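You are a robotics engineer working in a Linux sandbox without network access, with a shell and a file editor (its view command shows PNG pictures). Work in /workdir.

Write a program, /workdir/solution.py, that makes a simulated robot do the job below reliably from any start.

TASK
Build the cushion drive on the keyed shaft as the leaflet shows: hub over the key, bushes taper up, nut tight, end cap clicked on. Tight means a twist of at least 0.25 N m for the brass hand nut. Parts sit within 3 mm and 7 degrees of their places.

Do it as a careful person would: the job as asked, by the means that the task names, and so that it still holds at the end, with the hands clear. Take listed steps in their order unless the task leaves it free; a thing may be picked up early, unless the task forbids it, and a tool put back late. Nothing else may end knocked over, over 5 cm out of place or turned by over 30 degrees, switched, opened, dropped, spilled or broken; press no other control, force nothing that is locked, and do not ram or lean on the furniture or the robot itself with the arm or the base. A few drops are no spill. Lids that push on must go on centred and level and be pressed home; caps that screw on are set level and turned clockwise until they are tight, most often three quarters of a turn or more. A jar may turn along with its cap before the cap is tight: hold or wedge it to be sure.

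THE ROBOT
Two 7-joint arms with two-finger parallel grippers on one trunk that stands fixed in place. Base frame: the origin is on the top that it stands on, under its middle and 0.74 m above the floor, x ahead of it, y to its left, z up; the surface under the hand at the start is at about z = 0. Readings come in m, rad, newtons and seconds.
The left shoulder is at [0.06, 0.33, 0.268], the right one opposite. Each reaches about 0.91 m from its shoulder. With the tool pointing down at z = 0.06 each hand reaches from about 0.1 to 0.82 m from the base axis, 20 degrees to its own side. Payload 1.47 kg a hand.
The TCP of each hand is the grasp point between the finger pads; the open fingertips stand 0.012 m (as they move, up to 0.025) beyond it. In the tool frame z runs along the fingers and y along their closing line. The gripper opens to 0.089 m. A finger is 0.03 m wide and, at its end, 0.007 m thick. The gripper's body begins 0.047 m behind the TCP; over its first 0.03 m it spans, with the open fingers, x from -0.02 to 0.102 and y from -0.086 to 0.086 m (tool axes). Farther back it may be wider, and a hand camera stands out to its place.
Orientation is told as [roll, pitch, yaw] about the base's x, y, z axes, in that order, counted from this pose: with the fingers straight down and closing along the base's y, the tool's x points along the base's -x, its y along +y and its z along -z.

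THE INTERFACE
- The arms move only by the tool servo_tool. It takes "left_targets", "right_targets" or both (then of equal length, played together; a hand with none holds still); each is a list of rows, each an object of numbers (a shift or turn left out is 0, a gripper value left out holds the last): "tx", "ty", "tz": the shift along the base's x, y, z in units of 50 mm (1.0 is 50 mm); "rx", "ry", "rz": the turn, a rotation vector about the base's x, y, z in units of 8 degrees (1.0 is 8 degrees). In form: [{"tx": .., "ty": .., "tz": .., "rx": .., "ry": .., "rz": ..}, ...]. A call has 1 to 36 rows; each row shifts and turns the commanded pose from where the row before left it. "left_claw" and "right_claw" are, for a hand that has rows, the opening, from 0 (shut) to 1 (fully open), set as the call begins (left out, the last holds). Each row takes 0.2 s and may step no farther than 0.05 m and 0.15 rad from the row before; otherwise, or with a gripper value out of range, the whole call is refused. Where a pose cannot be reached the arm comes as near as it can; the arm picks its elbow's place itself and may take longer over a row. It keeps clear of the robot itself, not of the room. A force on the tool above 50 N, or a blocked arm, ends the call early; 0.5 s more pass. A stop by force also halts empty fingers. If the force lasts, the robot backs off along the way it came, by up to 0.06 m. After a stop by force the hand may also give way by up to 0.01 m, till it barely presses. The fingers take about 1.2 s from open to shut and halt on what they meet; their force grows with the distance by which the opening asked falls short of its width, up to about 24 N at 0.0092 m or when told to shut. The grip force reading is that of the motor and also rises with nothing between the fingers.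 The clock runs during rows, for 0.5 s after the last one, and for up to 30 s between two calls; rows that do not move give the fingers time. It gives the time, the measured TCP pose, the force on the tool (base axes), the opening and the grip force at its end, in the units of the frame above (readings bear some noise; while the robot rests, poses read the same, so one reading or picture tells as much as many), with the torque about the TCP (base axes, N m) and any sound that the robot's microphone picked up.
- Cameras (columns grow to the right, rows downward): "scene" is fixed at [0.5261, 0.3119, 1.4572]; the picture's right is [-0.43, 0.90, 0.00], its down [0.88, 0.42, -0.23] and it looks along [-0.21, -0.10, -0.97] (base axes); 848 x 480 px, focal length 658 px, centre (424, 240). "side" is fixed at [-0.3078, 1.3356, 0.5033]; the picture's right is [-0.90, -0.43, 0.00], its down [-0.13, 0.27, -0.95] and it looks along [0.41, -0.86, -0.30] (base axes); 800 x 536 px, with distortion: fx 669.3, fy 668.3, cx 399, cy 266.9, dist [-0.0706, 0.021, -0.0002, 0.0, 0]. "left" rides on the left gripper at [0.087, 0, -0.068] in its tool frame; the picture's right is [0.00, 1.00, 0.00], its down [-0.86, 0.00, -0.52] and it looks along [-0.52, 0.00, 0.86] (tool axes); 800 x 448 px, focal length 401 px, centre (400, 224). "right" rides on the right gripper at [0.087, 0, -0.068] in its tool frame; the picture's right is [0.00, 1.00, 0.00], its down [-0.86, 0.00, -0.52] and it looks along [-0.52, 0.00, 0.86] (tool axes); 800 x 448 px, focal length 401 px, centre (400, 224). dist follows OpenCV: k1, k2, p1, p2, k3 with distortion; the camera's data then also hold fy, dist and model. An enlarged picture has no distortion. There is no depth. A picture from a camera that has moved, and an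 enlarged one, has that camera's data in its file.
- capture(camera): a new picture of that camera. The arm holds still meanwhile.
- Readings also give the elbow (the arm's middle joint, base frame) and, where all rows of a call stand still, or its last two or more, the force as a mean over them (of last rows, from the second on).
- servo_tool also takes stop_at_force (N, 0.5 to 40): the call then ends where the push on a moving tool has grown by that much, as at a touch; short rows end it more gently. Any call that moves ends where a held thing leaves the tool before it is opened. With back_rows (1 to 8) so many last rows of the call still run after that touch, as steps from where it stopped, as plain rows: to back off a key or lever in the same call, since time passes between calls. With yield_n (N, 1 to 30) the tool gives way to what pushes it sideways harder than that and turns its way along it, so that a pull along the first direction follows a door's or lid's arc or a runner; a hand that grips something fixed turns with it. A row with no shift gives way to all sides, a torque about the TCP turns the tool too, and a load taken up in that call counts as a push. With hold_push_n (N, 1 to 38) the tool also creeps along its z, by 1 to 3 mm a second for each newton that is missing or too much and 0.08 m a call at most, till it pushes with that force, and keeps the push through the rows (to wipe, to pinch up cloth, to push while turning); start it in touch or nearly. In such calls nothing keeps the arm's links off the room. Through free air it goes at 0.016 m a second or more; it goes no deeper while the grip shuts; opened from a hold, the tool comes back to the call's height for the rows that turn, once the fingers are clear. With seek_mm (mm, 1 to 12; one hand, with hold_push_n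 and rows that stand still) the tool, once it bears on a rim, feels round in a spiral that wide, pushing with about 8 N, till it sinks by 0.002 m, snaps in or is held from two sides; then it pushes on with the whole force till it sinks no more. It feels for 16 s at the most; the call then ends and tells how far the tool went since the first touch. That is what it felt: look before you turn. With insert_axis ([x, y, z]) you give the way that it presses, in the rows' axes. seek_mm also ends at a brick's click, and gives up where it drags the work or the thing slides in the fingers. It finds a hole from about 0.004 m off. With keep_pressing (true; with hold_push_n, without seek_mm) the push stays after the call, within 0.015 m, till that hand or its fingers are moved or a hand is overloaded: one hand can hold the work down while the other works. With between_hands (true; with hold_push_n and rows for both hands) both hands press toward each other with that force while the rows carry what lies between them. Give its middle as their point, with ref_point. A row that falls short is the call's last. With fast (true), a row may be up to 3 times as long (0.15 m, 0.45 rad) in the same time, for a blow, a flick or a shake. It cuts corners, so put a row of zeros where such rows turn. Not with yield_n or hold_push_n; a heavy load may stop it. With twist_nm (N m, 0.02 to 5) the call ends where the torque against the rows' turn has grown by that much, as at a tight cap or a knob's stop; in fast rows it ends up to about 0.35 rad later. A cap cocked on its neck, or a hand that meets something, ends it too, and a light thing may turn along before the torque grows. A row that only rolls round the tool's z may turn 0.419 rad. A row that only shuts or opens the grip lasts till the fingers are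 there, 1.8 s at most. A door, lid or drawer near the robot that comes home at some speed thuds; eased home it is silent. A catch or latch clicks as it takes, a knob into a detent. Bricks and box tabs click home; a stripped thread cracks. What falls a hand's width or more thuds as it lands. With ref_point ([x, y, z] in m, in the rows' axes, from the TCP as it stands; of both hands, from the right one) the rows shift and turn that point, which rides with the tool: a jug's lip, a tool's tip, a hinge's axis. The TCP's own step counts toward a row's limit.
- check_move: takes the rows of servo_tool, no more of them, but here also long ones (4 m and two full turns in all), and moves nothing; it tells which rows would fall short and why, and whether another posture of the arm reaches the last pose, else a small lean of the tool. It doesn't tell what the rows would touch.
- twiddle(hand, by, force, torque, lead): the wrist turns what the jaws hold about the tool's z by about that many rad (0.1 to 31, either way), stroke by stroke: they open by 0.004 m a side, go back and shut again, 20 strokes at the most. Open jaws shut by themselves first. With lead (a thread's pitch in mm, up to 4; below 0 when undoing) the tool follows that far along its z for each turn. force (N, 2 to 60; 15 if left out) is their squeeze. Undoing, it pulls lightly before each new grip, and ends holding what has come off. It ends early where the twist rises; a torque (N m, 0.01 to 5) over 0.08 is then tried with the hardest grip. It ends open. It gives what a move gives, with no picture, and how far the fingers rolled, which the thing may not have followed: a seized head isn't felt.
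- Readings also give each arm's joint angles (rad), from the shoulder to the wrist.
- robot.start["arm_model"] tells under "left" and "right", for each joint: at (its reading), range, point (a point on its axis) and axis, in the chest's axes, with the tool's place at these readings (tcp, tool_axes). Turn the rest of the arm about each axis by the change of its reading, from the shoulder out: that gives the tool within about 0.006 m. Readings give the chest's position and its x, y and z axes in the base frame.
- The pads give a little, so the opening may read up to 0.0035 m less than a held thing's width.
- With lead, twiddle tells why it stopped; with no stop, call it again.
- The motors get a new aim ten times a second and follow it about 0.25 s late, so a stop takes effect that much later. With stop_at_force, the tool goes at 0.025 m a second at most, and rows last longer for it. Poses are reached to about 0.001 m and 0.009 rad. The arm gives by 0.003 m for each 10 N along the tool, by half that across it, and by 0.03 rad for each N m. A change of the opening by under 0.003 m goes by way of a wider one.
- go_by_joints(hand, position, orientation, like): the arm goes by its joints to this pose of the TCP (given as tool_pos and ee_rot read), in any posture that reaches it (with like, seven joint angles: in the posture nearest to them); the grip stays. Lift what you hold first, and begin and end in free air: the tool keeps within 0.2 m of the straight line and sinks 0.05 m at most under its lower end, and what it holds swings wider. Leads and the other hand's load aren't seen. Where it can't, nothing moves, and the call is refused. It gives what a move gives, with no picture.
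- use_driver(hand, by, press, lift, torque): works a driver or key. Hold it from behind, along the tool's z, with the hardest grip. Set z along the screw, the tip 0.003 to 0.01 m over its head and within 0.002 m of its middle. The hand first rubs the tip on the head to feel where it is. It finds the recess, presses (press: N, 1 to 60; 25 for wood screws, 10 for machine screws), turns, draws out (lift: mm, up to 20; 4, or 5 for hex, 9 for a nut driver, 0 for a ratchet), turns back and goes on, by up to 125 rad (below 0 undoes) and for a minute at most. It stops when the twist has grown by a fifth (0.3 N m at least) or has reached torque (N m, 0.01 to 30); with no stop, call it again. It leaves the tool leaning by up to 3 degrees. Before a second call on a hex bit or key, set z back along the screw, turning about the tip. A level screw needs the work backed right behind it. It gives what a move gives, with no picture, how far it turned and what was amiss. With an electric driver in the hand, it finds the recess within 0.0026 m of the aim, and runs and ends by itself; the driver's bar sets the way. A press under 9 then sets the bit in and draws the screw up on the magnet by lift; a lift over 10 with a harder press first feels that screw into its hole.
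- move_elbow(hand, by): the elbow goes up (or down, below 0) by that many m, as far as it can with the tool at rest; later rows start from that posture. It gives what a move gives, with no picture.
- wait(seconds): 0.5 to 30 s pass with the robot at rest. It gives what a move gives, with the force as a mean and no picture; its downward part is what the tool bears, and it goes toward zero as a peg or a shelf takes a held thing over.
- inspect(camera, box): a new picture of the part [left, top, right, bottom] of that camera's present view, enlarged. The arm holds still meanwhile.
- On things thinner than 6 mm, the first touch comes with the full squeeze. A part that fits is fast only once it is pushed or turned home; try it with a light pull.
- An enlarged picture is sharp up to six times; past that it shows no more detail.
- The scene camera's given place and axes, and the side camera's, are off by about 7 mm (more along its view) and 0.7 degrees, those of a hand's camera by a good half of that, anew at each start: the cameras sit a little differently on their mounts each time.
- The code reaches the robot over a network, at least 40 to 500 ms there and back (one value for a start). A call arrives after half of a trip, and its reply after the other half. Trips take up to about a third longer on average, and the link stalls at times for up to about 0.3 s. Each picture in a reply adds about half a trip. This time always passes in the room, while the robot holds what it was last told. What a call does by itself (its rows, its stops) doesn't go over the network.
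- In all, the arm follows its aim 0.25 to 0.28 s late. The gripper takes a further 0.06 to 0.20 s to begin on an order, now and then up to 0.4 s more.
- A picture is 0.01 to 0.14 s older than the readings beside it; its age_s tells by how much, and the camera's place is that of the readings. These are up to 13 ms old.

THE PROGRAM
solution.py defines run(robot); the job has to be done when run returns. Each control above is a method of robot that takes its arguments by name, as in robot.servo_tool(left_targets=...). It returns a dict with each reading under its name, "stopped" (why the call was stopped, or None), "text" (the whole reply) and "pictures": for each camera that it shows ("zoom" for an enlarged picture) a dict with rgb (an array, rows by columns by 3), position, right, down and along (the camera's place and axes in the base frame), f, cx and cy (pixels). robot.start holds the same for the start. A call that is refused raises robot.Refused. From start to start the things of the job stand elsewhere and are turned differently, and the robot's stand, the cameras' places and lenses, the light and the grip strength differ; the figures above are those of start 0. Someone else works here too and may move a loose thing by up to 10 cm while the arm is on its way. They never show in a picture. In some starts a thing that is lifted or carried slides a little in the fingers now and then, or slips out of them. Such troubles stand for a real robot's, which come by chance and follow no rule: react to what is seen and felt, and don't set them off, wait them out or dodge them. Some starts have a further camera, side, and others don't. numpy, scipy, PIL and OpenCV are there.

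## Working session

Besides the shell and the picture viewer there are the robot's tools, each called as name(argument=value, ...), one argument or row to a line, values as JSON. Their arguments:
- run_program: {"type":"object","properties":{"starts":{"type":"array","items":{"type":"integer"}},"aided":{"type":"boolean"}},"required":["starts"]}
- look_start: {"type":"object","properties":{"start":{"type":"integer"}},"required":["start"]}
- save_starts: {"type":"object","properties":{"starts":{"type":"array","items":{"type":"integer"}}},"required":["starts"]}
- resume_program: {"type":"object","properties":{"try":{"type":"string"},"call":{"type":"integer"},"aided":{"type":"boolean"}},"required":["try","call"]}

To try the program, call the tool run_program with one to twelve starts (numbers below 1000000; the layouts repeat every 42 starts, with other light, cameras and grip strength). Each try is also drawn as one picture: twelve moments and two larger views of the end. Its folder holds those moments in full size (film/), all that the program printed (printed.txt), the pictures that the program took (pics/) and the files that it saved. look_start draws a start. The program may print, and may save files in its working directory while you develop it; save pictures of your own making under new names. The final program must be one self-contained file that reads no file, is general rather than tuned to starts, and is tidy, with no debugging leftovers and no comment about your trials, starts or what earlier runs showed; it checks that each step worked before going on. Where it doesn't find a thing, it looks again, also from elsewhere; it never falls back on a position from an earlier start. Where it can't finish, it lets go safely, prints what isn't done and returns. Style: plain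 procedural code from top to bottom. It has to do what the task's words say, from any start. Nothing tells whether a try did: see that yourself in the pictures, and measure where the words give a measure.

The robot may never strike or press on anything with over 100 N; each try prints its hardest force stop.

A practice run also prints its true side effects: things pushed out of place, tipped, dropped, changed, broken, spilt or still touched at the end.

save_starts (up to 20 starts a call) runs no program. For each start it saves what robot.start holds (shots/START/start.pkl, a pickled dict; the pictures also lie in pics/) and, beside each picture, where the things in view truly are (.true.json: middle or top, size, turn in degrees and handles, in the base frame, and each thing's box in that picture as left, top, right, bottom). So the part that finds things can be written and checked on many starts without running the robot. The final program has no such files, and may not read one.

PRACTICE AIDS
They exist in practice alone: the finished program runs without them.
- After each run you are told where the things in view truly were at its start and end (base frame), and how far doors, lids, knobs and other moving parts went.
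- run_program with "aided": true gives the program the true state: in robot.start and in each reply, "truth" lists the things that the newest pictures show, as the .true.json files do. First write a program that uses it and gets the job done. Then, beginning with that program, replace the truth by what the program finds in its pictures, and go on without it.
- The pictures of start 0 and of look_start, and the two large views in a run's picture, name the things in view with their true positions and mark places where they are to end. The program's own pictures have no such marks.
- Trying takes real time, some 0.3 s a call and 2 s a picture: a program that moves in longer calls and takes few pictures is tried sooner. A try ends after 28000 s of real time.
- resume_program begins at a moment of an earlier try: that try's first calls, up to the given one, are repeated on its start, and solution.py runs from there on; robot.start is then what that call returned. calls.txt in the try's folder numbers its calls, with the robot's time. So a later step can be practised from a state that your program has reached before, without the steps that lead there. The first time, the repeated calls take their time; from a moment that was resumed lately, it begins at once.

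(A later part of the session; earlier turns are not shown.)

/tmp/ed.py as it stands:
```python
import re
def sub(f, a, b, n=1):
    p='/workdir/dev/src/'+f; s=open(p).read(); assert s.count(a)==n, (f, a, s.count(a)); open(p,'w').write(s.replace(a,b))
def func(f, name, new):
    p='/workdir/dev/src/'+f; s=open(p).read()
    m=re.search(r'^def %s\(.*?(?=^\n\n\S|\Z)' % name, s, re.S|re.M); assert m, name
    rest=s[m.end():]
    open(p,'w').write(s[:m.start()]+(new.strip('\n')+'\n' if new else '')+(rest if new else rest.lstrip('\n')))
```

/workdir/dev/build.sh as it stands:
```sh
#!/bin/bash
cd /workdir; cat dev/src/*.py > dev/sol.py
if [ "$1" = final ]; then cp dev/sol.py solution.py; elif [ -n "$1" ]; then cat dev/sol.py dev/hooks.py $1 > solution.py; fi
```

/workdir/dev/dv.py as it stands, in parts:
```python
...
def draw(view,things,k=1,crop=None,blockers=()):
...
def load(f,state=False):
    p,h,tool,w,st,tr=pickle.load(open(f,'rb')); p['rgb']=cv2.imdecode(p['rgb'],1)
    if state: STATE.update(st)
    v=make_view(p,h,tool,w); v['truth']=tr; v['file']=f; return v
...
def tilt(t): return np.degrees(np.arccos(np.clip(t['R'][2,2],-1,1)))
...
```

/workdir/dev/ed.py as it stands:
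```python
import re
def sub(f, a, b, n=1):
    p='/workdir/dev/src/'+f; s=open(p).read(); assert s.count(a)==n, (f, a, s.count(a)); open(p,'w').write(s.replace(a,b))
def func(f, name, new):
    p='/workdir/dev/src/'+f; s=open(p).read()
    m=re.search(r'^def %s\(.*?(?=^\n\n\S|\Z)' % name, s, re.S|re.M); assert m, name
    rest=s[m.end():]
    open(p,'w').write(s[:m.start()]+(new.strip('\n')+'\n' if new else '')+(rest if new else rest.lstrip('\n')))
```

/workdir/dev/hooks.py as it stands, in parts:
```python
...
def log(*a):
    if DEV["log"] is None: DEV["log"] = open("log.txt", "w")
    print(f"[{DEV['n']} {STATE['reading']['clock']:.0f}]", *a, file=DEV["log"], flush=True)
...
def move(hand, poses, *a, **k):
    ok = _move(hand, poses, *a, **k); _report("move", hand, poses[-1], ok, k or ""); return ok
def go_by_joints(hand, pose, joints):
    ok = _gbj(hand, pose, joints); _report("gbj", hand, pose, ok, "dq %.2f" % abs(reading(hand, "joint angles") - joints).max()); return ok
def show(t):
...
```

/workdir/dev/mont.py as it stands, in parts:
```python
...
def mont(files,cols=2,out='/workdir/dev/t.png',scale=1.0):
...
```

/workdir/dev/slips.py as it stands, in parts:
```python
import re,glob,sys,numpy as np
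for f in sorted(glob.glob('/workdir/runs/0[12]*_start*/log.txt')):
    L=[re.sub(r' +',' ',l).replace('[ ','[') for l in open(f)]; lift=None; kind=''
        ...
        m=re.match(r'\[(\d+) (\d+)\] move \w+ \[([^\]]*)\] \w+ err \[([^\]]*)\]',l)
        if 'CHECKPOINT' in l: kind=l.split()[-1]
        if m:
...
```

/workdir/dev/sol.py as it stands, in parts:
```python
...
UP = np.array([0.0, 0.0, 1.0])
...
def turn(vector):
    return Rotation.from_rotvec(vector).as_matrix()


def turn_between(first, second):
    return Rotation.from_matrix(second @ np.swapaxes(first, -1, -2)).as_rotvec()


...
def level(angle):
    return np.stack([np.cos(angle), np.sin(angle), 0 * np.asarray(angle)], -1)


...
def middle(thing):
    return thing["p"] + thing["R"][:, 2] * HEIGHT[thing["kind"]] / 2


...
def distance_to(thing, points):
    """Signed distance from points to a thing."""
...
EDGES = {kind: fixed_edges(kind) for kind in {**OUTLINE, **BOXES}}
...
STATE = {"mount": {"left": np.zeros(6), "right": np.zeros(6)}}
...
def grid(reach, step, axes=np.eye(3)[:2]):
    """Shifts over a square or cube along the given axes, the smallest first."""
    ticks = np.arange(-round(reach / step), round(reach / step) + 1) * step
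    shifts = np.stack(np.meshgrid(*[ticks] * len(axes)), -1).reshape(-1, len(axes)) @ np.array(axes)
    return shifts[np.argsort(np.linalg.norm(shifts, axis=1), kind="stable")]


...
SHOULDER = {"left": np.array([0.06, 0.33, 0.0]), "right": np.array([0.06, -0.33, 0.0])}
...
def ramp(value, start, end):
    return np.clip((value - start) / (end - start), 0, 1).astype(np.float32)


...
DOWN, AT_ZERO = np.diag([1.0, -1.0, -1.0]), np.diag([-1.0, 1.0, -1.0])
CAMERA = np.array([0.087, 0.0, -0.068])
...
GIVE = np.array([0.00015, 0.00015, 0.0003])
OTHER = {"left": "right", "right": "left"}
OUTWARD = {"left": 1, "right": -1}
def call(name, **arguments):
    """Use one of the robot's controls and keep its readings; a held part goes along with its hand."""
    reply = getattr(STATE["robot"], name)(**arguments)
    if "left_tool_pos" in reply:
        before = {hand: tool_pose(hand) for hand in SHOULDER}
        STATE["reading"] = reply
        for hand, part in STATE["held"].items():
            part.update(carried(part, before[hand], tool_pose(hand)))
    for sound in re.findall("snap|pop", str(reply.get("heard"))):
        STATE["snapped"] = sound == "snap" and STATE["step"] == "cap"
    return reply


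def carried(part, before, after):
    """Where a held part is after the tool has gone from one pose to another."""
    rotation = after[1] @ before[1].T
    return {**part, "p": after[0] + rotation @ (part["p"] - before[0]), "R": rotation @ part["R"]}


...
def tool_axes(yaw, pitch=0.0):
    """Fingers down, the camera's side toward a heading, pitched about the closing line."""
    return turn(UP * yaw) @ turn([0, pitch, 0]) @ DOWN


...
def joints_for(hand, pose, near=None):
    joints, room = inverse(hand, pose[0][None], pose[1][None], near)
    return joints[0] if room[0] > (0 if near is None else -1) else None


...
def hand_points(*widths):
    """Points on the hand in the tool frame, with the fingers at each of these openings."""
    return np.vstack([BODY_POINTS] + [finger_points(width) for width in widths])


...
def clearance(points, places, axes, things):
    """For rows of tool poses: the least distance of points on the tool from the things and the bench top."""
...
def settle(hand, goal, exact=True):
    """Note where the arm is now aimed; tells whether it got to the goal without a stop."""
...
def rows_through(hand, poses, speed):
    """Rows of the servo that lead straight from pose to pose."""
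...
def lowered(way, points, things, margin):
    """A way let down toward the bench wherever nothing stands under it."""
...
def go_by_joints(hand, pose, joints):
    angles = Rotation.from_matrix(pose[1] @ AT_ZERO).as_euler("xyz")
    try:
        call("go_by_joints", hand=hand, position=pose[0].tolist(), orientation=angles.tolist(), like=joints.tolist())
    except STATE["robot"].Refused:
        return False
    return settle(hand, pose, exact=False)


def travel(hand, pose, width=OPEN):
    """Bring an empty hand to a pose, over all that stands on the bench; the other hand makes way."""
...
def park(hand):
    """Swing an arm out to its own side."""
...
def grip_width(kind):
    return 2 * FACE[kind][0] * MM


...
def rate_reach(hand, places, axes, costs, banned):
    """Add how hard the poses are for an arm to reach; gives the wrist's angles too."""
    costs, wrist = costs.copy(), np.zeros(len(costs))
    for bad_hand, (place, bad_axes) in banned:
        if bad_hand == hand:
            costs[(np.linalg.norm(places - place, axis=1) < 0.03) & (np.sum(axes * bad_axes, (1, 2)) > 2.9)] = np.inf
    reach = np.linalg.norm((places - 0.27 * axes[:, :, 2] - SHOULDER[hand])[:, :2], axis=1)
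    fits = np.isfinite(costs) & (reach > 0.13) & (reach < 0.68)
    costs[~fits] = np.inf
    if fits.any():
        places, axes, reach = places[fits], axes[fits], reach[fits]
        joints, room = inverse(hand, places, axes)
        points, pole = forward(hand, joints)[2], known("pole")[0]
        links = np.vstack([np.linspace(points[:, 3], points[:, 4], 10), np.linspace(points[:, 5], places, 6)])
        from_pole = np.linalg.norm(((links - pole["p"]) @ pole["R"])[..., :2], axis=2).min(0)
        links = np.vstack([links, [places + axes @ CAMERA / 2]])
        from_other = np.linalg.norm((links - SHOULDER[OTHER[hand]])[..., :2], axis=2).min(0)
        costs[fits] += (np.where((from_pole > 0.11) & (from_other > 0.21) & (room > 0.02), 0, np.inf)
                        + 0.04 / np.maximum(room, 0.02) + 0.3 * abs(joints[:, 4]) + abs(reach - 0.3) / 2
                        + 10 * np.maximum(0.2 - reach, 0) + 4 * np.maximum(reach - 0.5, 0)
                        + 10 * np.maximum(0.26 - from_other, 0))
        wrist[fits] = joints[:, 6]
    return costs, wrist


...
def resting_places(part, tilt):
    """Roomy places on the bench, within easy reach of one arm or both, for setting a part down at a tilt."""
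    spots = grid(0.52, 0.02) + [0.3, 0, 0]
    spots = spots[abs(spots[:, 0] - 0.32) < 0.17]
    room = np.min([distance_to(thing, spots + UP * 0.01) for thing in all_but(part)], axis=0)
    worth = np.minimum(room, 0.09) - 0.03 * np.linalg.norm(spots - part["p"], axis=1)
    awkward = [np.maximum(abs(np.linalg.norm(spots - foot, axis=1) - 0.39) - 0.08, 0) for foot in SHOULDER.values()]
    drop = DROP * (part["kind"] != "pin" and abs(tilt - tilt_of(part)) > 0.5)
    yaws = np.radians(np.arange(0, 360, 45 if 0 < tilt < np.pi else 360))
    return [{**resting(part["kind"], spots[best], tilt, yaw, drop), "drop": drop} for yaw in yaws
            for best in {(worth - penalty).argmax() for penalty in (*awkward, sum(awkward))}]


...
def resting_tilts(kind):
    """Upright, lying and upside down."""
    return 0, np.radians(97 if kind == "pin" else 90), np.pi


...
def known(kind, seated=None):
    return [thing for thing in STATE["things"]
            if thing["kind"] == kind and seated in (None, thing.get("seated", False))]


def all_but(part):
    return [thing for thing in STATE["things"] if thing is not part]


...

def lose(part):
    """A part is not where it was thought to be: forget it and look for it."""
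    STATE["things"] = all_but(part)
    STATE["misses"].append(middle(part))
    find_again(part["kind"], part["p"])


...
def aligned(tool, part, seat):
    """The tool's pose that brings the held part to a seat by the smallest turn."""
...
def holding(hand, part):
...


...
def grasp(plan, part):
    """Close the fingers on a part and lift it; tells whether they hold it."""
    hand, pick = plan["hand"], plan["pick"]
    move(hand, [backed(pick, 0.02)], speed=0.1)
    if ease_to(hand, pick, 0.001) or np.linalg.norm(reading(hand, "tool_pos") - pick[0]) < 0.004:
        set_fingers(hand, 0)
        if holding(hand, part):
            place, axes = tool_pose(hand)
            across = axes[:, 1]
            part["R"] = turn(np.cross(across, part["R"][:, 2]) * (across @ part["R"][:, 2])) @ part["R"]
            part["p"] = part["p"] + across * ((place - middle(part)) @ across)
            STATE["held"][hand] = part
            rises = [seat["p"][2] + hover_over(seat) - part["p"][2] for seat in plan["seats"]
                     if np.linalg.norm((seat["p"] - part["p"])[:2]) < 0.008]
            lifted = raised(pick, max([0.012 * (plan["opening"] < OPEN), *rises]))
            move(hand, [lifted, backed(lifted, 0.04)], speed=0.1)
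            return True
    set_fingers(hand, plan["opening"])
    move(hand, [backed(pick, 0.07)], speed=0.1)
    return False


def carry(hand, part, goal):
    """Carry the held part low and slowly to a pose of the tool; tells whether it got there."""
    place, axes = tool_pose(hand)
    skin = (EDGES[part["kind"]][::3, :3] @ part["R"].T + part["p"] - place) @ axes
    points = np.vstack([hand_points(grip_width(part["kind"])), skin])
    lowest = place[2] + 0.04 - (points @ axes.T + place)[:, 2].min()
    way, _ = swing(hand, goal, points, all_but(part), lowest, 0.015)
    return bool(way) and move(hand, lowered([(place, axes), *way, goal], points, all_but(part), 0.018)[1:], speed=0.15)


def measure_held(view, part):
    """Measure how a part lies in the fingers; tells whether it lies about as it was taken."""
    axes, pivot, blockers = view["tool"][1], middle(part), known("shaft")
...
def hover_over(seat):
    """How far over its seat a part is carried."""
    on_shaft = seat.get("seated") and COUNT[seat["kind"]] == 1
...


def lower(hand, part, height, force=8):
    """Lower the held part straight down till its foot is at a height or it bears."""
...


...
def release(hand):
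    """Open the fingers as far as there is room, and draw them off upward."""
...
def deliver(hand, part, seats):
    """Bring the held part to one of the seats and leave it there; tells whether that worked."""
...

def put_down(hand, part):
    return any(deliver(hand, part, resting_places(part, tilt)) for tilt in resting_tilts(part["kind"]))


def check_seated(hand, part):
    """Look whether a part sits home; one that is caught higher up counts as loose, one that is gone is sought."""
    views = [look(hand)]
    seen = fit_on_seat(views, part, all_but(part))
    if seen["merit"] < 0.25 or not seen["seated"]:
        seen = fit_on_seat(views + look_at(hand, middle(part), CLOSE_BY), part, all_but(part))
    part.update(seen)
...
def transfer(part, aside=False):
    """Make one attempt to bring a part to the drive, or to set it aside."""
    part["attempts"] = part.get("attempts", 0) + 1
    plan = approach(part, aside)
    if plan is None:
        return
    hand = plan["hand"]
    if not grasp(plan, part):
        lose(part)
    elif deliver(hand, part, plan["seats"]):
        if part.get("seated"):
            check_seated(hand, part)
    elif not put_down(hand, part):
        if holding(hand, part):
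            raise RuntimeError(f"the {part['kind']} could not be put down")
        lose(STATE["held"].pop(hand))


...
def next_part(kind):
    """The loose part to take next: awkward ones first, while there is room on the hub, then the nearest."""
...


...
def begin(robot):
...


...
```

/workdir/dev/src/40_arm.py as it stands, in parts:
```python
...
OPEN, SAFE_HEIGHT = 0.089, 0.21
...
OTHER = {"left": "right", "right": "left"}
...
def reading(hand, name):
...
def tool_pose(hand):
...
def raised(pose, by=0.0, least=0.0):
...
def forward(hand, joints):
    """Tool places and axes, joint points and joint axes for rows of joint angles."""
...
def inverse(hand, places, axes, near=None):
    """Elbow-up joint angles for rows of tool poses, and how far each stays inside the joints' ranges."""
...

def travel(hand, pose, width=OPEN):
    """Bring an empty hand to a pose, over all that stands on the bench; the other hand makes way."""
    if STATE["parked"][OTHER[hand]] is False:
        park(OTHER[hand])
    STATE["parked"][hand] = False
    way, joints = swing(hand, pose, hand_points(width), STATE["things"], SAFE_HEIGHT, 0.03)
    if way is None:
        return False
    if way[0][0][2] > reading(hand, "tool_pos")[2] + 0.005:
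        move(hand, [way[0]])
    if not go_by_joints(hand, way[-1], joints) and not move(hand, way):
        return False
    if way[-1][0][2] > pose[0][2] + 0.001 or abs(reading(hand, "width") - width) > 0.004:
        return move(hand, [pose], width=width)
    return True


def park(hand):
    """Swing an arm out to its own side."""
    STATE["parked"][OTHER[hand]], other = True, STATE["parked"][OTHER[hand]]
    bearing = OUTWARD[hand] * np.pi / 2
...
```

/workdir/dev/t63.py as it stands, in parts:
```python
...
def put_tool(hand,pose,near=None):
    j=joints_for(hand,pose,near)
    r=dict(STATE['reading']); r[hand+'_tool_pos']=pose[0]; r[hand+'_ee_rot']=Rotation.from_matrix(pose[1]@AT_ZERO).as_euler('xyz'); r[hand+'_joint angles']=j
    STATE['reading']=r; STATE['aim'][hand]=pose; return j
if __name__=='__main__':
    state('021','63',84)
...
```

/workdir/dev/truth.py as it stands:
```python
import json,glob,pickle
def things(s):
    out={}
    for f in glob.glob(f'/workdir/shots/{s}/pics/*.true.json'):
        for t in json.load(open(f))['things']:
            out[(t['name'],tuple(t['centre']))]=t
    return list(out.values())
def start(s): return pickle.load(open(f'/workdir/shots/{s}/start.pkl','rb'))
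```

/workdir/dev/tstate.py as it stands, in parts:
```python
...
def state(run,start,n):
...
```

```bash
cd /workdir/dev; cat > tpost.py <<'E'
from tstate import *
state('021','44',85)
ims=[]
for n in (67,79,82,85):
    v=load(f'/workdir/runs/021_start44/v{n:04d}.pkl')
    ims.append(draw(v,known('post')+known('pole')+(known('hub') if n>67 else [])))
mont(ims,2,scale=1)
print([ (t['name'],t['centre']) for t in v['truth']])
E
python3 tpost.py; tail -5 ../runs/021_start44/printed.txt
```

```text
[('small steel hub', [0.068, 0.043, 0.023]), ('drive pin', [0.094, 0.192, 0.018]), ('red rubber bush', [0.442, -0.106, 0.011]), ('drive pin', [0.16, 0.219, 0.018]), ('red rubber bush', [0.439, -0.158, 0.011]), ('drive pin', [0.313, 0.316, 0.018]), ('red rubber bush', [0.469, -0.207, 0.011]), ('drive pin', [0.346, 0.109, 0.018]), ('red rubber bush', [0.467, -0.255, 0.011]), ('drive pin', [0.333, -0.13, 0.019]), ('red rubber bush', [0.481, -0.32, 0.011]), ('drive pin', [0.401, -0.226, 0.018]), ('red rubber bush', [0.272, -0.341, 0.011]), ('bronze bearing sleeve', [0.378, 0.329, 0.019]), ('blue pulley', [0.128, -0.167, 0.016]), ('thick steel washer', [0.325, -0.169, 0.004])]
Not done: hub, pin, bush, sleeve, pulley, washer, spacer, nut, cap; a hub could not be fitted.
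snapped False 188 s, real 960
```

View /workdir/dev/t.png

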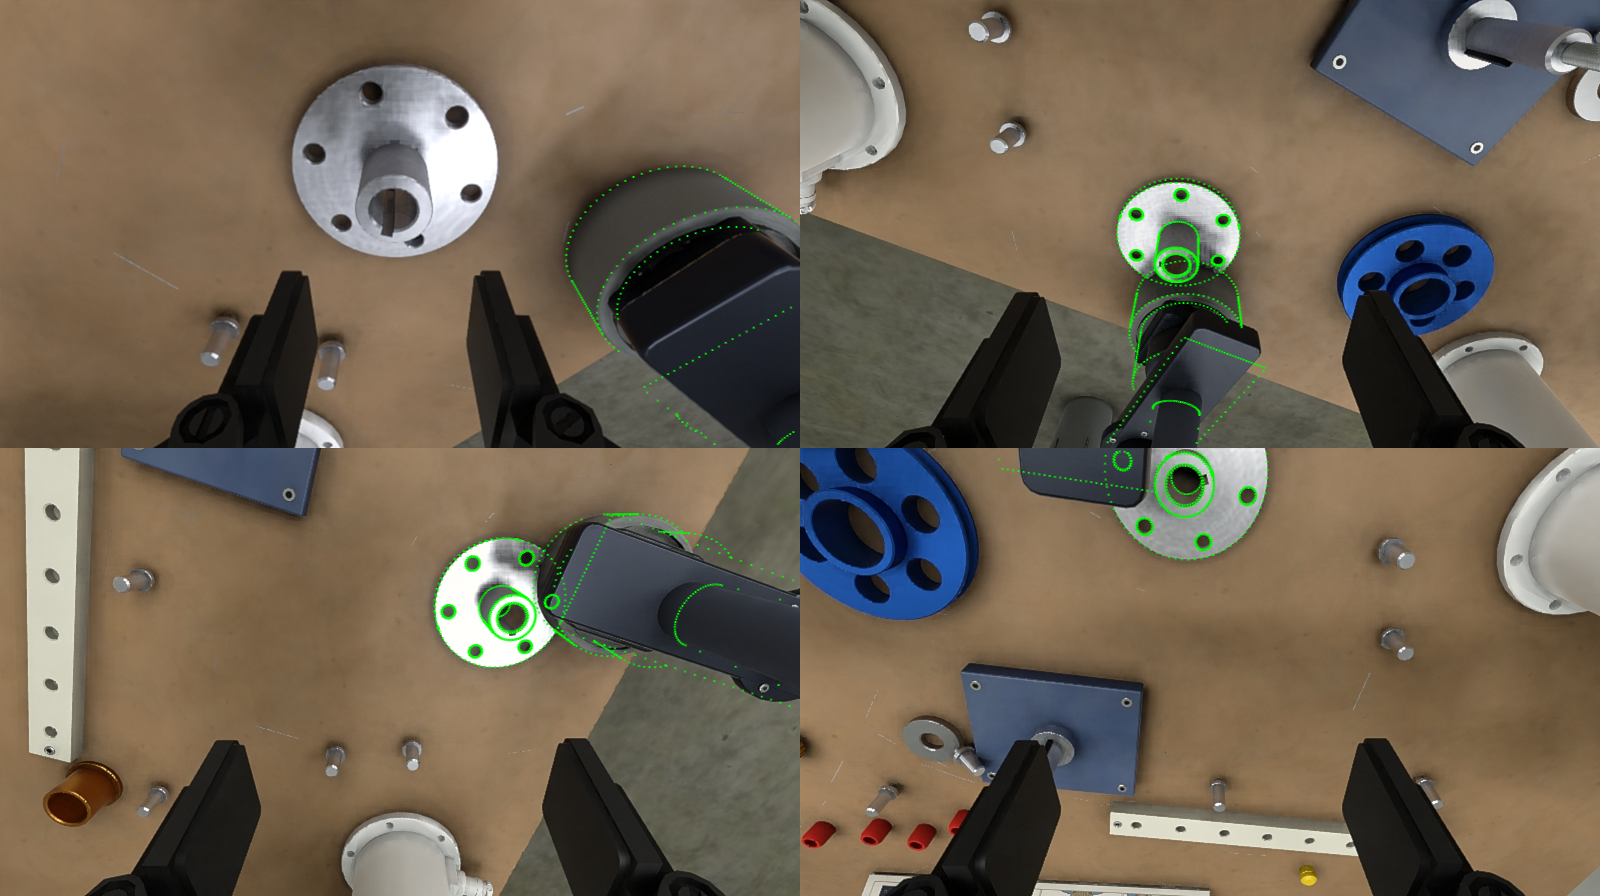

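```bash
cd /workdir/dev; cat > p_probe.py <<'E'
def run(robot):
    begin(robot); park("right")
    hand="left"
    for ang in (0,32,70,110):
        out=level(np.radians(ang))
        for side in (0,180):
          for lean in (0,20,40,60):
            yaw=np.radians(ang+side)
            axes=tool_axes(yaw,np.radians(lean)*(1 if side==0 else -1))
            if axes[:,2]@out>1e-6: axes=tool_axes(yaw,-np.radians(lean)*(1 if side==0 else -1))
            if side==180 and lean<40: continue
            start=(out*0.17+UP*0.12,axes)
            if joints_for(hand,start) is None or not travel(hand,start,0.048):
                print(ang,side,lean,"no start"); continue
            res=[]
            for r in (0.11,0.095,0.08,0.065,0.05):
                pose=(out*r+UP*0.036-axes[:,2]*0.022,axes)
                text=call("check_move",left_targets=rows_through(hand,[(out*0.17+UP*0.036-axes[:,2]*0.022,axes),pose],0.2))["text"]
                sh=[float(m) for m in re.findall(r"short by ([\d.]+) m", text)]
                g=clearance(hand_points(0.048),pose[0][None],axes[None],known("post")+known("pole"))[0]
                gp=min(distance_to(known("pole")[0],hand_points(0.048)@axes.T+pose[0]))
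                res.append(f"{r}:{max(sh+[0])*1000:.0f}(g{g*1000:.0f} p{gp*1000:.0f})")
                if sh: why=text
            print(ang,side,lean,*res)
    print(why)
E
./build.sh /workdir/dev/p_probe.py
```

```text
(no output)
```

run_program(
  starts=[44],
)

```text
start 44: the program ran to its end; ended at 83 s after 112 calls; force stops 0; side effects: none; picture: runs/022_start44/film.png
truly, at the start (base frame, m): small steel hub middle [0.147, 0.064, 0.023], turned -154.0 degrees; drive pin middle [0.094, 0.192, 0.018], turned 43.0 degrees; red rubber bush middle [0.442, -0.106, 0.011], turned 67.0 degrees; drive pin middle [0.16, 0.219, 0.018], turned 164.0 degrees; red rubber bush middle [0.439, -0.158, 0.011], turned -20.0 degrees; drive pin middle [0.313, 0.316, 0.018], turned -107.0 degrees; red rubber bush middle [0.469, -0.207, 0.011], turned 87.0 degrees; drive pin middle [0.346, 0.109, 0.018], turned 18.0 degrees; red rubber bush middle [0.467, -0.255, 0.011], turned -60.0 degrees; drive pin middle [0.333, -0.13, 0.019], turned -26.0 degrees; red rubber bush middle [0.481, -0.32, 0.011], turned -14.0 degrees; drive pin middle [0.401, -0.226, 0.018], turned -177.0 degrees; red rubber bush middle [0.272, -0.341, 0.011], turned -86.0 degrees; bronze bearing sleeve middle [0.378, 0.329, 0.019], turned -176.0 degrees; blue pulley middle [0.128, -0.167, 0.016], turned -69.0 degrees; thick steel washer middle [0.325, -0.169, 0.004], turned -151.0 degrees
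truly, at the end (base frame, m): small steel hub middle [0.147, 0.064, 0.023], turned -154.0 degrees; drive pin middle [0.094, 0.192, 0.018], turned 43.0 degrees; red rubber bush middle [0.442, -0.106, 0.011], turned 67.0 degrees; drive pin middle [0.16, 0.219, 0.018], turned 164.0 degrees; red rubber bush middle [0.439, -0.158, 0.011], turned -20.0 degrees; drive pin middle [0.313, 0.316, 0.018], turned -107.0 degrees; red rubber bush middle [0.469, -0.207, 0.011], turned 87.0 degrees; drive pin middle [0.346, 0.109, 0.018], turned 18.0 degrees; red rubber bush middle [0.467, -0.255, 0.011], turned -60.0 degrees; drive pin middle [0.333, -0.13, 0.019], turned -26.0 degrees; red rubber bush middle [0.481, -0.32, 0.011], turned -14.0 degrees; drive pin middle [0.401, -0.226, 0.018], turned -177.0 degrees; red rubber bush middle [0.272, -0.341, 0.011], turned -86.0 degrees; bronze bearing sleeve middle [0.378, 0.329, 0.019], turned -176.0 degrees; blue pulley middle [0.128, -0.167, 0.016], turned -69.0 degrees; thick steel washer middle [0.325, -0.169, 0.004], turned -151.0 degrees
0 0 0 0.11:0(g25 p51) 0.095:0(g11 p36) 0.08:0(g-4 p22) 0.065:0(g-7 p8) 0.05:14(g-8 p-6)
0 0 20 0.11:0(g32 p60) 0.095:0(g30 p60) 0.08:0(g16 p60) 0.065:0(g2 p48) 0.05:13(g-5 p33)
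0 0 40 0.11:0(g28 p60) 0.095:0(g28 p60) 0.08:0(g22 p60) 0.065:0(g8 p60) 0.05:10(g-2 p60)
0 0 60 0.11:0(g-15 p60) 0.095:0(g-15 p60) 0.08:0(g-15 p60) 0.065:0(g-15 p60) 0.05:6(g-15 p60)
0 180 40 0.11:0(g28 p60) 0.095:0(g28 p60) 0.08:0(g22 p55) 0.065:0(g8 p40) 0.05:11(g-2 p26)
0 180 60 0.11:0(g25 p60) 0.095:0(g25 p60) 0.08:0(g25 p60) 0.065:0(g12 p60) 0.05:6(g0 p60)
32 0 0 0.11:0(g19 p48) 0.095:0(g5 p34) 0.08:0(g-7 p19) 0.065:0(g-7 p4) 0.05:18(g-13 p-10)
32 0 20 0.11:0(g32 p60) 0.095:0(g29 p60) 0.08:0(g14 p59) 0.065:0(g0 p44) 0.05:14(g-5 p30)
32 0 40 0.11:0(g28 p60) 0.095:0(g28 p60) 0.08:0(g22 p60) 0.065:0(g8 p60) 0.05:11(g-2 p60)
32 0 60 0.11:0(g-15 p60) 0.095:0(g-15 p60) 0.08:0(g-15 p60) 0.065:0(g-15 p60) 0.05:8(g-15 p60)
32 180 40 0.11:0(g28 p60) 0.095:0(g28 p60) 0.08:0(g22 p52) 0.065:0(g8 p37) 0.05:11(g-2 p22)
32 180 60 0.11:0(g25 p60) 0.095:0(g25 p60) 0.08:0(g25 p60) 0.065:0(g12 p60) 0.05:6(g0 p60)
70 0 0 0.11:29(g28 p40) 0.095:29(g23 p25) 0.08:29(g8 p10) 0.065:29(g-5 p-5) 0.05:29(g-17 p-17)
70 0 20 no start
70 0 40 no start
70 0 60 no start
70 180 40 no start
70 180 60 no start
110 0 0 0.11:0(g24 p24) 0.095:0(g10 p10) 0.08:4(g-4 p-4) 0.065:19(g-18 p-18) 0.05:33(g-14 p-14)
110 0 20 no start
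110 0 40 no start
110 0 60 no start
110 180 40 no start
110 180 60 no start
left hand would fall short: row 5 (row 5: the arm would meet the robot's body; short by 0.033 m and 0.0 rad; no clear posture reaches the last pose from here)
```

```bash
cd /workdir/dev; cp -r src src_021
cat > e1.py <<'E'
from ed import *
func('40_arm.py','swing','''
def swing(hand, *stations):
    """The tool's places and axes on the straight way through sets of joint angles."""
    legs = [np.linspace(first, last, 2 + int((abs(last - first) / JOINT_STEP).max()))[1:]
            for first, last in zip(stations, stations[1:])]
    return forward(hand, np.vstack([stations[0], *legs]))[:2]


def swings(hand, goal, height, detours):
    """Ways by the joints from over here to over a goal: the straight one, or those through a point aside."""
    ends = [raised(pose, least=height) for pose in (tool_pose(hand), goal)]
    first, last = joints_for(hand, ends[0], reading(hand, "joint angles")), joints_for(hand, ends[1])
    if first is None or last is None:
        return []
    if not detours:
        return [swing(hand, first, last)]
    place, axes = forward(hand, (first + last)[None] / 2)[:2]
    shifts, turns = np.repeat(grid(0.16, 0.08), 3, 0), turn(np.tile([0, 1.1, -1.1], 25)[:, None] * UP)
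    points, room = inverse(hand, place + shifts, turns @ axes, (first + last) / 2)
    roomy = (room > 0.1) & (points[:, 3] < 2.8)
    return [swing(hand, first, point, last) for point in points[roomy]]


def keeps_clear(way, points, things, margin):
    """Whether a way keeps a margin from the things, or near its ends most of the room that there is."""
    places, axes = way
    gaps = clearance(points, places[[0, -1]], axes[[0, -1]], things)
    near_ends = gaps - 0.3 * abs(gaps) + 0.1 * np.linalg.norm(places[:, None] - places[[0, -1]], axis=2)
    least = np.minimum(near_ends.min(1), margin) - 1e-6
    return all(np.all(clearance(points[::step], places, axes, things) > least) for step in (9, 1))


def way_length(way, shunned=None):
    """How long a way is; turning and height count too, and passing over a shunned place counts most."""
    places, axes = way
    steps = np.linalg.norm(np.diff(places[:, :2], axis=0), axis=1)
    if shunned is not None:
        steps *= 1 + 8 * ramp(np.linalg.norm((places[1:] - shunned)[:, :2], axis=1), 0.08, 0.04)
    return steps.sum() + 0.08 * np.linalg.norm(turn_between(axes[:-1], axes[1:]), axis=1).sum() + 0.3 * places[:, 2].min()
''')
func('40_arm.py','travel','''
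def travel(hand, pose, width=OPEN):
    """Bring an empty hand to a pose, over all that stands on the bench; the other hand makes way."""
    if STATE["parked"][OTHER[hand]] is False:
        park(OTHER[hand])
    STATE["parked"][hand], points = False, hand_points(width)
    ways = ((way, detours) for detours in (False, True) for height in np.arange(SAFE_HEIGHT, 0.4, 0.02 + 0.04 * detours)
            for way in sorted(swings(hand, pose, height, detours), key=way_length))
    way, detour = next((each for each in ways if keeps_clear(each[0], points, STATE["things"], 0.03)), (None, None))
    if way is None:
        return False
    ends = [raised(end, least=place[2]) for end, place in zip((tool_pose(hand), pose), way[0][[0, -1]])]
    if ends[0][0][2] > reading(hand, "tool_pos")[2] + 0.005:
        move(hand, ends[:1])
    if (detour or not go_by_joints(hand, ends[1])) and not move(hand, [*zip(*way)][1:-1] + ends[1:]):
        return False
    if ends[1][0][2] > pose[0][2] + 0.001 or abs(reading(hand, "width") - width) > 0.004:
        return move(hand, [pose], width=width)
    return True
''')
E
grep -n "go_by_joints" src/*.py hooks.py
```

```text
src/40_arm.py:232:def go_by_joints(hand, pose, joints):
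src/40_arm.py:235:        call("go_by_joints", hand=hand, position=pose[0].tolist(), orientation=angles.tolist(), like=joints.tolist())
src/40_arm.py:251:    if not go_by_joints(hand, way[-1], joints) and not move(hand, way):
hooks.py:6:_call, _look, _move, _gbj = call, look, move, go_by_joints
hooks.py:23:    if name not in ("servo_tool", "go_by_joints", "capture", "inspect", "wait"): log(name, a, r["text"].split("clock")[0][-600:], r.get("stopped"))
hooks.py:38:def go_by_joints(hand, pose, joints):
```

```bash
cd /workdir/dev; cat > e1.py <<'E'
from ed import *
sub('40_arm.py','''OTHER = {"left"''','''# The steps in which a way by the joints is checked.
JOINT_STEP = np.array([0.05] * 6 + [0.13])
OTHER = {"left"''')
func('40_arm.py','swing','''
def swing(hand, *stations):
    """The tool's places and axes on the straight way through sets of joint angles."""
    legs = [np.linspace(first, last, 2 + int((abs(last - first) / JOINT_STEP).max()))[1:]
            for first, last in zip(stations, stations[1:])]
    return forward(hand, np.vstack([stations[0], *legs]))[:2]


def ways_to(hand, goal, height, detours):
    """Ways by the joints from over here to over a goal: the straight one and, if asked, some by a point aside."""
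    first = joints_for(hand, raised(tool_pose(hand), least=height), reading(hand, "joint angles"))
    last = joints_for(hand, raised(goal, least=height))
    if first is None or last is None:
        return []
    points = []
    if detours:
        place, axes = forward(hand, (first + last)[None] / 2)[:2]
        shifts = np.repeat(grid(0.18, 0.06), 3, 0)
        turns = turn(np.resize([0, 1.1, -1.1], (len(shifts), 1)) * UP)
        points, room = inverse(hand, place + shifts, turns @ axes, (first + last) / 2)
        points = points[(room > 0.1) & (points[:, 3] < 2.8)]
    return [swing(hand, first, last)] + [swing(hand, first, point, last) for point in points]


def way_length(way):
    """How long a way is. Turning and height count too, and what leads over the drive counts many times."""
    places, axes = way
    steps = np.linalg.norm(np.diff(places[:, :2], axis=0), axis=1)
    for shaft in known("shaft"):
        away = np.linalg.norm(((places[1:] + places[:-1]) / 2 - shaft["p"])[:, :2], axis=1)
        steps *= 1 + 8 * ramp(away, 0.08, 0.04)
    turning = np.linalg.norm(turn_between(axes[:-1], axes[1:]), axis=1).sum()
    return steps.sum() + 0.08 * turning + 0.3 * places[:, 2].min()


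def keeps_clear(way, points, things, margin):
    """Whether a way keeps a margin from the things or, near its ends, most of the room that there is."""
    places, axes = way
    gaps = clearance(points, places[[0, -1]], axes[[0, -1]], things)
    near_ends = gaps - 0.3 * abs(gaps) + 0.1 * np.linalg.norm(places[:, None] - places[[0, -1]], axis=2)
    least = np.minimum(near_ends.min(1), margin)
    return all(np.all(clearance(points[::step], places, axes, things) >= least) for step in (9, 1))


def find_way(hand, goal, heights, points, things, margin, detours):
    """The poses of the shortest clear way from over here to over a goal; None where there is none."""
    ways = (way for height in heights for way in ways_to(hand, goal, height, detours))
    for way in sorted(ways, key=way_length) if detours else ways:
        if keeps_clear(way, points, things, margin):
            return list(zip(*way))
    return None
''')
func('40_arm.py','go_by_joints','''
def go_by_joints(hand, pose):
    angles, joints = Rotation.from_matrix(pose[1] @ AT_ZERO).as_euler("xyz"), inverse(hand, pose[0][None], pose[1][None])[0][0]
    try:
        call("go_by_joints", hand=hand, position=pose[0].tolist(), orientation=angles.tolist(), like=joints.tolist())
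    except STATE["robot"].Refused:
        return False
    return settle(hand, pose, exact=False)
'''.replace('''    angles, joints = Rotation.from_matrix(pose[1] @ AT_ZERO).as_euler("xyz"), inverse(hand, pose[0][None], pose[1][None])[0][0]
''','''    angles = Rotation.from_matrix(pose[1] @ AT_ZERO).as_euler("xyz")
    joints = inverse(hand, pose[0][None], pose[1][None])[0][0]
'''))
func('40_arm.py','travel','''
def travel(hand, pose, width=OPEN):
    """Bring an empty hand to a pose, over all that stands on the bench; the other hand makes way."""
    if STATE["parked"][OTHER[hand]] is False:
        park(OTHER[hand])
    STATE["parked"][hand] = False
    search = hand, pose, np.arange(SAFE_HEIGHT, 0.4, 0.02), hand_points(width), STATE["things"], 0.03
    straight = find_way(*search, detours=False)
    way = straight or find_way(*search, detours=True)
    if not way:
        return False
    if way[0][0][2] > reading(hand, "tool_pos")[2] + 0.005:
        move(hand, way[:1])
    if not (straight and go_by_joints(hand, way[-1])) and not move(hand, way):
        return False
    if way[-1][0][2] > pose[0][2] + 0.001 or abs(reading(hand, "width") - width) > 0.004:
        return move(hand, [pose], width=width)
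    return True
''')
func('70_handle.py','carry','''
def carry(hand, part, goal):
    """Carry the held part low and slowly to a pose of the tool; tells whether it got there."""
    (place, axes), things = tool_pose(hand), all_but(part)
    skin = (EDGES[part["kind"]][::3, :3] @ part["R"].T + part["p"] - place) @ axes
    points = np.vstack([hand_points(grip_width(part["kind"])), skin])
    heights = np.arange(0.04 - (points @ axes.T)[:, 2].min(), 0.36, 0.03)
    rising = [raised((place, axes), least=height) for height in heights]
    headroom = np.minimum.accumulate(clearance(points, *map(np.array, zip(*rising)), things))
    way = find_way(hand, goal, heights[headroom > min(headroom[0], 0) - 0.002], points, things, 0.015, detours=True)
    return bool(way) and move(hand, lowered([(place, axes), *way, goal], points, things, 0.018)[1:], speed=0.15)
''')
sub('70_handle.py','''            return True
        move(hand, [raised(put, hover_over(seat))], speed=0.05)
''','''            return True
        if holding(hand, part):
            move(hand, [raised(put, hover_over(seat))], speed=0.05)
''')
func('70_handle.py','put_down','''
def put_down(hand, part):
    """Free the hand of a part that can't be fitted now; tells whether it was set down at a known place."""
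    if any(deliver(hand, part, resting_places(part, tilt)) for tilt in resting_tilts(part["kind"])):
        return True
    if holding(hand, part):
        lower(hand, part, 0.0, force=5)
    release(hand)
    return False
''')
sub('70_handle.py','''        if holding(hand, part):
            raise RuntimeError(f"the {part['kind']} could not be put down")
        lose(STATE["held"].pop(hand))
''','''        lose(part)
''')
sub('70_handle.py','''        if not put_down(hand, part):
            lower(hand, part, 0.0, force=5)
            release(hand)
''','''        put_down(hand, part)
''')
sub('50_plan.py','45 if 0 < tilt < np.pi else 360','45 if 0 < tilt < np.pi or part["kind"] == "hub" else 360')
sub('50_plan.py','''        links = np.vstack([np.linspace(points[:, 3], points[:, 4], 10), np.linspace(points[:, 5], places, 6)])
        from_pole = np.linalg.norm(((links - pole["p"]) @ pole["R"])[..., :2], axis=2).min(0)
        links = np.vstack([links, [places + axes @ CAMERA / 2]])
''','''        links = np.vstack([np.linspace(points[:, 3], points[:, 4], 10), [points[:, 5]]])
        from_pole = np.linalg.norm(((links - pole["p"]) @ pole["R"])[..., :2], axis=2).min(0)
        links = np.vstack([links, np.linspace(points[:, 5], places, 6), [places + axes @ CAMERA / 2]])
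''')
E
python3 e1.py; sed -i 's/^def go_by_joints(hand, pose, joints):/def go_by_joints(hand, pose):/; s/ok = _gbj(hand, pose, joints); _report("gbj", hand, pose, ok, "dq %.2f" % abs(reading(hand, "joint angles") - joints).max())/ok = _gbj(hand, pose); _report("gbj", hand, pose, ok)/' hooks.py; grep -n "gbj" hooks.py; ./build.sh; python3 lint.py sol.py x; sed -n 1,40p truth.py
```

```text
6:_call, _look, _move, _gbj = call, look, move, go_by_joints
39:    ok = _gbj(hand, pose); _report("gbj", hand, pose, ok); return ok
unused ['distance_table', 'fixed_edges', 'run']
long [] 1728 lines
import json,glob,pickle
def things(s):
    out={}
    for f in glob.glob(f'/workdir/shots/{s}/pics/*.true.json'):
        for t in json.load(open(f))['things']:
            out[(t['name'],tuple(t['centre']))]=t
    return list(out.values())
def start(s): return pickle.load(open(f'/workdir/shots/{s}/start.pkl','rb'))
```

```bash
cd /workdir/dev; cat > fake.py <<'E'
"""kinematic stand-in: runs transfer() offline"""
from tstate import *
import sol
LOG={}
def set_reading(hand,pose,j,width=None):
    before=tool_pose(hand); r=dict(STATE['reading'])
    r[hand+'_tool_pos']=pose[0]; r[hand+'_ee_rot']=Rotation.from_matrix(pose[1]@AT_ZERO).as_euler('xyz'); r[hand+'_joint angles']=j
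    if width is not None: r[hand+'_width']=width
    STATE['reading']=r; STATE['aim'][hand]=pose
    if hand in STATE['held']: p=STATE['held'][hand]; p.update(carried(p,before,pose))
def fmove(hand,poses,speed=.2,width=None,**o):
    if width is not None:
        set_reading(hand,tool_pose(hand),reading(hand,'joint angles'),width if width>0 else grip_width(LOG['part']['kind']))
    for goal in poses:
        p,R=tool_pose(hand); spin=turn_between(R,goal[1]); n=int(max(np.linalg.norm(goal[0]-p)/.02,np.linalg.norm(spin)/.14))+1
        for f in np.arange(1,n+1)/n:
            pose=(p+(goal[0]-p)*f,turn(spin*f)@R)
            j,room=inverse(hand,pose[0][None],pose[1][None],reading(hand,'joint angles'))
            if room[0]<0: LOG['ik']=LOG.get('ik',0)+1
            set_reading(hand,pose,j[0])
            part=STATE['held'].get(hand); pts=hand_points(reading(hand,'width'))
            others=[t for t in STATE['things'] if t is not LOG['part']]
            if part and speed==.15:
                pts=np.vstack([pts,(EDGES[part['kind']][::3,:3]@part['R'].T+part['p']-pose[0])@pose[1]])
                LOG['len']=LOG.get('len',0)+np.linalg.norm(goal[0]-p)/n
                if np.linalg.norm((middle(part)-known('shaft')[0]['p'])[:2])<.038: LOG['over']=LOG.get('over',0)+np.linalg.norm((goal[0]-p)[:2])/n
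            g=clearance(pts,pose[0][None],pose[1][None],others)[0]
            if g<LOG.get('gap',(1,))[0]:
                w=pts@pose[1].T+pose[0]; LOG['gap']=(round(g,4),min(others,key=lambda t:distance_to(t,w).min())['kind'],speed)
            LOG.setdefault('path',[]).append(pose[0])
    return True
def fgbj(hand,pose):
    set_reading(hand,pose,inverse(hand,pose[0][None],pose[1][None])[0][0]); return True
def finsert(hand,part,seat):
    fmove(hand,[aligned(tool_pose(hand),part,seat)],.01); return True
_tr=sol.transfer
def ftransfer(part,aside=False):
    old=LOG.get('part'); LOG['part']=part; LOG['n']=LOG.get('n',0)+1; r=_tr(part,aside); LOG['part']=old; return r
_fw=sol.find_way
def ffw(*a,**k):
    t=time.process_time(); r=_fw(*a,**k); LOG['tway']=max(LOG.get('tway',0),round(time.process_time()-t,1))
    if r is None and k['detours']: LOG['noway']=LOG.get('noway',0)+1
    return r
def flose(part): LOG['lost']=True
for k,v in dict(move=fmove,go_by_joints=fgbj,within_reach=lambda *a:True,inspect_part=lambda *a:True,look=lambda *a:None,measure_held=lambda *a:True,
    measure_seat=lambda v,h,s:s,insert=finsert,check_seated=lambda *a:None,transfer=ftransfer,find_way=ffw,lose=flose).items(): setattr(sol,k,v)
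def load_state(run,s,n):
    state(run,s,n); STATE['holds']=HOLDS
    STATE['reading']=dict(STATE['reading'])
    for hand in SHOULDER:
        b=OUTWARD[hand]*np.pi/2; fgbj(hand,(SHOULDER[hand]+level(b)*.44+UP*.42,tool_axes(b))); STATE['parked'][hand]=True
    LOG.clear()
HOLDS={}
def go(part,tries=4):
    t=time.process_time()
    for _ in range(tries):
        n=LOG.get('moves',0); before=[t['p'].copy() for t in STATE['things']]
        sol.transfer(part)
        if part.get('seated') or all(np.allclose(a,t['p']) for a,t in zip(before,STATE['things'])): break
    return f"{'ok ' if part.get('seated') else 'FAIL'} t {time.process_time()-t:.0f} "+' '.join(f'{k} {round(v,3) if isinstance(v,float) else v}' for k,v in LOG.items() if k not in('part','path')).replace('np.float64','')
def checkpoints(runs=('017','018','019','020','021')):
    out={}
    for r in runs:
        for d in glob.glob(f'/workdir/runs/{r}_start*'):
            s=d.split('start')[1]; L=[(int(l[1:].split()[0]),l.split()[-1]) for l in open(d+'/log.txt') if 'CHECKPOINT' in l] if glob.glob(d+'/log.txt') else []
            if len(L)>len(out.get(int(s)%42,(0,0,[]))[2]): out[int(s)%42]=(r,s,L)
    return out
if __name__=='__main__':
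    for run,s,n in (('021','44',85),('021','63',79)):
        load_state(run,s,n); print(s,go(known('hub')[0]))
    print({k:(v[0],v[1],len(v[2])) for k,v in checkpoints().items()})
E
python3 fake.py
```

```text
44 ok  t 8 n 1 tway 3.7 gap ((0.001), 'post', 0.15) len 0.665 over 0.049
63 ok  t 5 n 1 tway 1.2 gap ((-0.001), 'pole', 0.2) len 0.581 over 0.05
{31: ('020', '73', 25), 11: ('017', '53', 22), 7: ('017', '49', 28), 0: ('017', '42', 24), 20: ('017', '62', 20), 26: ('017', '68', 20), 22: ('020', '64', 22), 15: ('020', '57', 19), 38: ('020', '80', 20), 37: ('020', '79', 20), 12: ('020', '54', 20), 1: ('021', '43', 29), 3: ('021', '45', 29), 2: ('021', '44', 10), 28: ('021', '70', 28), 35: ('021', '77', 28), 21: ('021', '63', 2)}
```

```bash
cd /workdir/dev; cat > tmass.py <<'E'
from fake import *
kinds=sys.argv[1].split(','); N=int(sys.argv[2]); rng=np.random.default_rng(int(sys.argv[3])); C=checkpoints(); keys=sorted(C); ok=0; T=[]
for i in range(N):
    kind=kinds[i%len(kinds)]
    while True:
        run,s,L=C[rng.choice(keys)]; ns=[n for n,k in L if k==kind]
        if ns: break
    n=rng.choice(ns); load_state(run,s,n)
    if not known(kind,False): continue
    part=sol.next_part(kind)
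    for _ in range(100):
        d=level(rng.uniform(0,6.28))*rng.uniform(.05,.1); q={**part,'p':part['p']+d}; q['p'][2]=0 if tilt(part)<3 else q['p'][2]
        pts=EDGES[kind][:,:3]@q['R'].T+q['p']
        if q['p'][0]>-.035 and all(distance_to(t,pts).min()>(.004 if t['kind']!='post' else -.023 if kind in('hub','pulley') else 0) for t in all_but(part)): break
    else: continue
    part.update(q); p0=part['p'].copy(); r=go(part)
    bad='FAIL' in r or LOG.get('ik') or LOG['gap'][0]<.0005 or LOG.get('noway') or LOG['n']>1
    ok+=not bad; T.append((LOG.get('over',0),LOG.get('len',0),LOG.get('tway',0)))
    if bad: print(kind,run,s,n,(p0*1000).round().tolist(),r,flush=True)
print('plain',ok,'of',len(T),np.mean(T,0),np.max(T,0))
E
(timeout 560 python3 tmass.py hub 70 1 > m1.txt 2>&1 &) ; timeout 560 python3 tmass.py pin,bush,sleeve,pulley,washer,spacer,nut,cap 80 2 > m2.txt 2>&1; sleep 5; cat m1.txt m2.txt
```

```text
hub 021 44 85 [-18.0, 82.0, 0.0] ok  t 2 n 1 tway 0.7 gap ((-0.0088), 'post', 0.15) len 0.528 over 0.04
hub 021 63 79 [36.0, 155.0, 0.0] ok  t 6 n 1 tway 1.0 gap ((-0.0035), 'pole', 0.2) len 0.458 over 0.045
plain 63 of 65 [0.0455 0.3592 0.8077] [0.0559 0.6687 2.2   ]
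nut 017 53 580 [107.0, -171.0, 0.0] ok  t 6 n 2 tway 0.5 gap ((0.0059), 'pulley', 0.01) len 0.364 over 0.04
spacer 021 43 534 [425.0, 61.0, 32.0] ok  t 41 n 2 tway 0.8 gap ((0.0038), 'pulley', 0.2) len 0.434 over 0.033
spacer 021 43 534 [415.0, 63.0, 32.0] ok  t 37 n 2 tway 0.7 gap ((0.0038), 'pulley', 0.2) len 0.434 over 0.033
sleeve 017 62 371 [76.0, 537.0, 0.0] ok  t 3 n 1 tway 0.6 gap ((0.0029), 'bush', 0.2) len 0.81 ik 3 over 0.038
plain 76 of 80 [0.0346 0.3693 0.6688] [0.0563 0.8104 1.4   ]
```

```bash
cd /workdir/dev; python3 odd.py 021 70 43 | cut -c1-200 | tail -70
```

```text
== 70 seeks {'bush': 3}
   pin [99 178] NOTE inject pin [352.8 201.5 48.2] t 0.8 hd -159 yaw -72.9 m 0.43 of 34 45
   pin [112 194] <sightings_on_things> ['pin [347.3 171.5 15.] t 0.4 hd 65 yaw 0.0 m 0.54None']
   pin [112 194] <find_again> ['pin [358.1 383.2 0.] t 0.0 hd -30 yaw -0.0 m 0.65', 'pin [406.9 281.1 0.] t 0.0 hd -112 yaw -0.0 m 0.62', 'pin [444.9 205.1 -0.] t 0.0 hd -94 yaw
   bush [262 413] NOTE inject bush [286.5 19.6 83.7] t 0.3 hd 39 yaw 63.7 m 0.71 of 24 24
   bush [276 434] <find_again> ['bush [361. -204.7 0.] t 0.0 hd 11 yaw 0.0 m 0.75', 'bush [427.6 -107.8 0.] t 0.0 hd 83 yaw -0.0 m 0.74', 'bush [425.7 -165.9 0.] t 0.0 hd 6 yaw 0
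   bush [276 434] <choose_plan> None
   bush [308 521] <check_seated> False bush [286.5 21.6 44.6] t 11.6 hd 99 yaw 0.4 m 0.37 | tr [-3.1 2.3 -2.9] t 9 yaw 101.0
   bush [312 531] <inspect_part> True bush [284. 26. 44.6] t 11.6 hd 104 yaw 5.2 m 0.63 moved [-2.5 4.4 -0.] | tr [-0.5 -2.1 -2.9] t 9 yaw 101.0
   bush [317 538] <inspect_part> True bush [283.8 25.5 44.6] t 11.6 hd 106 yaw 7.7 m 0.72 moved [-0.2 -0.5 -0.] | tr [-0.2 -1.5 -2.9] t 9 yaw 101.0
   bush [335 560] <sightings_on_things> ['bush [285.2 21.6 39.5] t 0.0 hd 128 yaw 0.0 m 0.57True']
   bush [335 560] <find_again> ['bush [361. -204.7 0.] t 0.0 hd 11 yaw 0.0 m 0.75', 'bush [427.6 -107.8 0.] t 0.0 hd 83 yaw -0.0 m 0.74', 'bush [425.7 -165.9 0.] t 0.0 hd 6 yaw 0
   bush [366 628] NOTE inject bush [250.7 -42.6 84.7] t 0.2 hd 105 yaw 37.3 m 0.67 of 14 15
   bush [379 647] <sightings_on_things> ['bush [263.3 -51.6 34.] t 9.3 hd -135 yaw -0.6 m 0.34None', 'bush [268.2 -58.4 38.6] t 170.0 hd 88 yaw 179.9 m 0.33None', 'bush [251.5 -4
   bush [379 647] <find_again> ['bush [425.7 -165.9 0.] t 0.0 hd 6 yaw 0.0 m 0.74', 'bush [389.3 -273.5 0.] t 0.0 hd -50 yaw 0.0 m 0.73', 'bush [325.5 39.7 11.] t 90.0 hd -75 yaw
   bush [391 684] <measure_held> True shift(tool) [-1.86 -0.09 2.1] turn [0. 4. -0.4] bush [249.6 40.9 82.4] t 4.3 hd -75 yaw 41.3 m 0.44 | tr [-0.8 2.8 1.2] t 5 yaw -40.0
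   bush [447 772] <choose_plan> None
== 43 seeks {'bush': 4}
   hub [74 137] NOTE inject hub [414.2 155.5 51.7] t 0.5 hd 80 yaw -100.0 m 0.55 of 12 21
   hub [87 155] <find_again> ['hub [419.3 150.2 14.5] t 0.0 hd 156 yaw -102.0 m 0.59']
   bush [340 503] NOTE inject bush [480. 106.3 51.3] t 0.1 hd -178 yaw -0.0 m 0.68 of 1 12
   bush [353 522] <find_again> ['bush [485.9 -224.8 0.] t 0.0 hd -21 yaw 0.0 m 0.74', 'bush [513.8 47.1 11.] t 90.0 hd 144 yaw 137.6 m 0.61']
   sleeve [417 644] NOTE inject sleeve [350.6 169.1 40.1] t 0.3 hd -105 yaw -102.8 m 0.70 of 34 42
   sleeve [430 662] <find_again> ['sleeve [359.3 186.9 -0.] t 0.0 hd -151 yaw -0.0 m 0.67']
   spacer [520 798] NOTE inject spacer [337.6 2.5 112.6] t 0.4 hd 151 yaw 16.1 m 0.52 of 7 11
   spacer [534 821] <find_again> ['spacer [365.3 74.9 31.9] t 90.0 hd 179 yaw 179.7 m 0.53']
   spacer [534 821] <choose_plan> None
```

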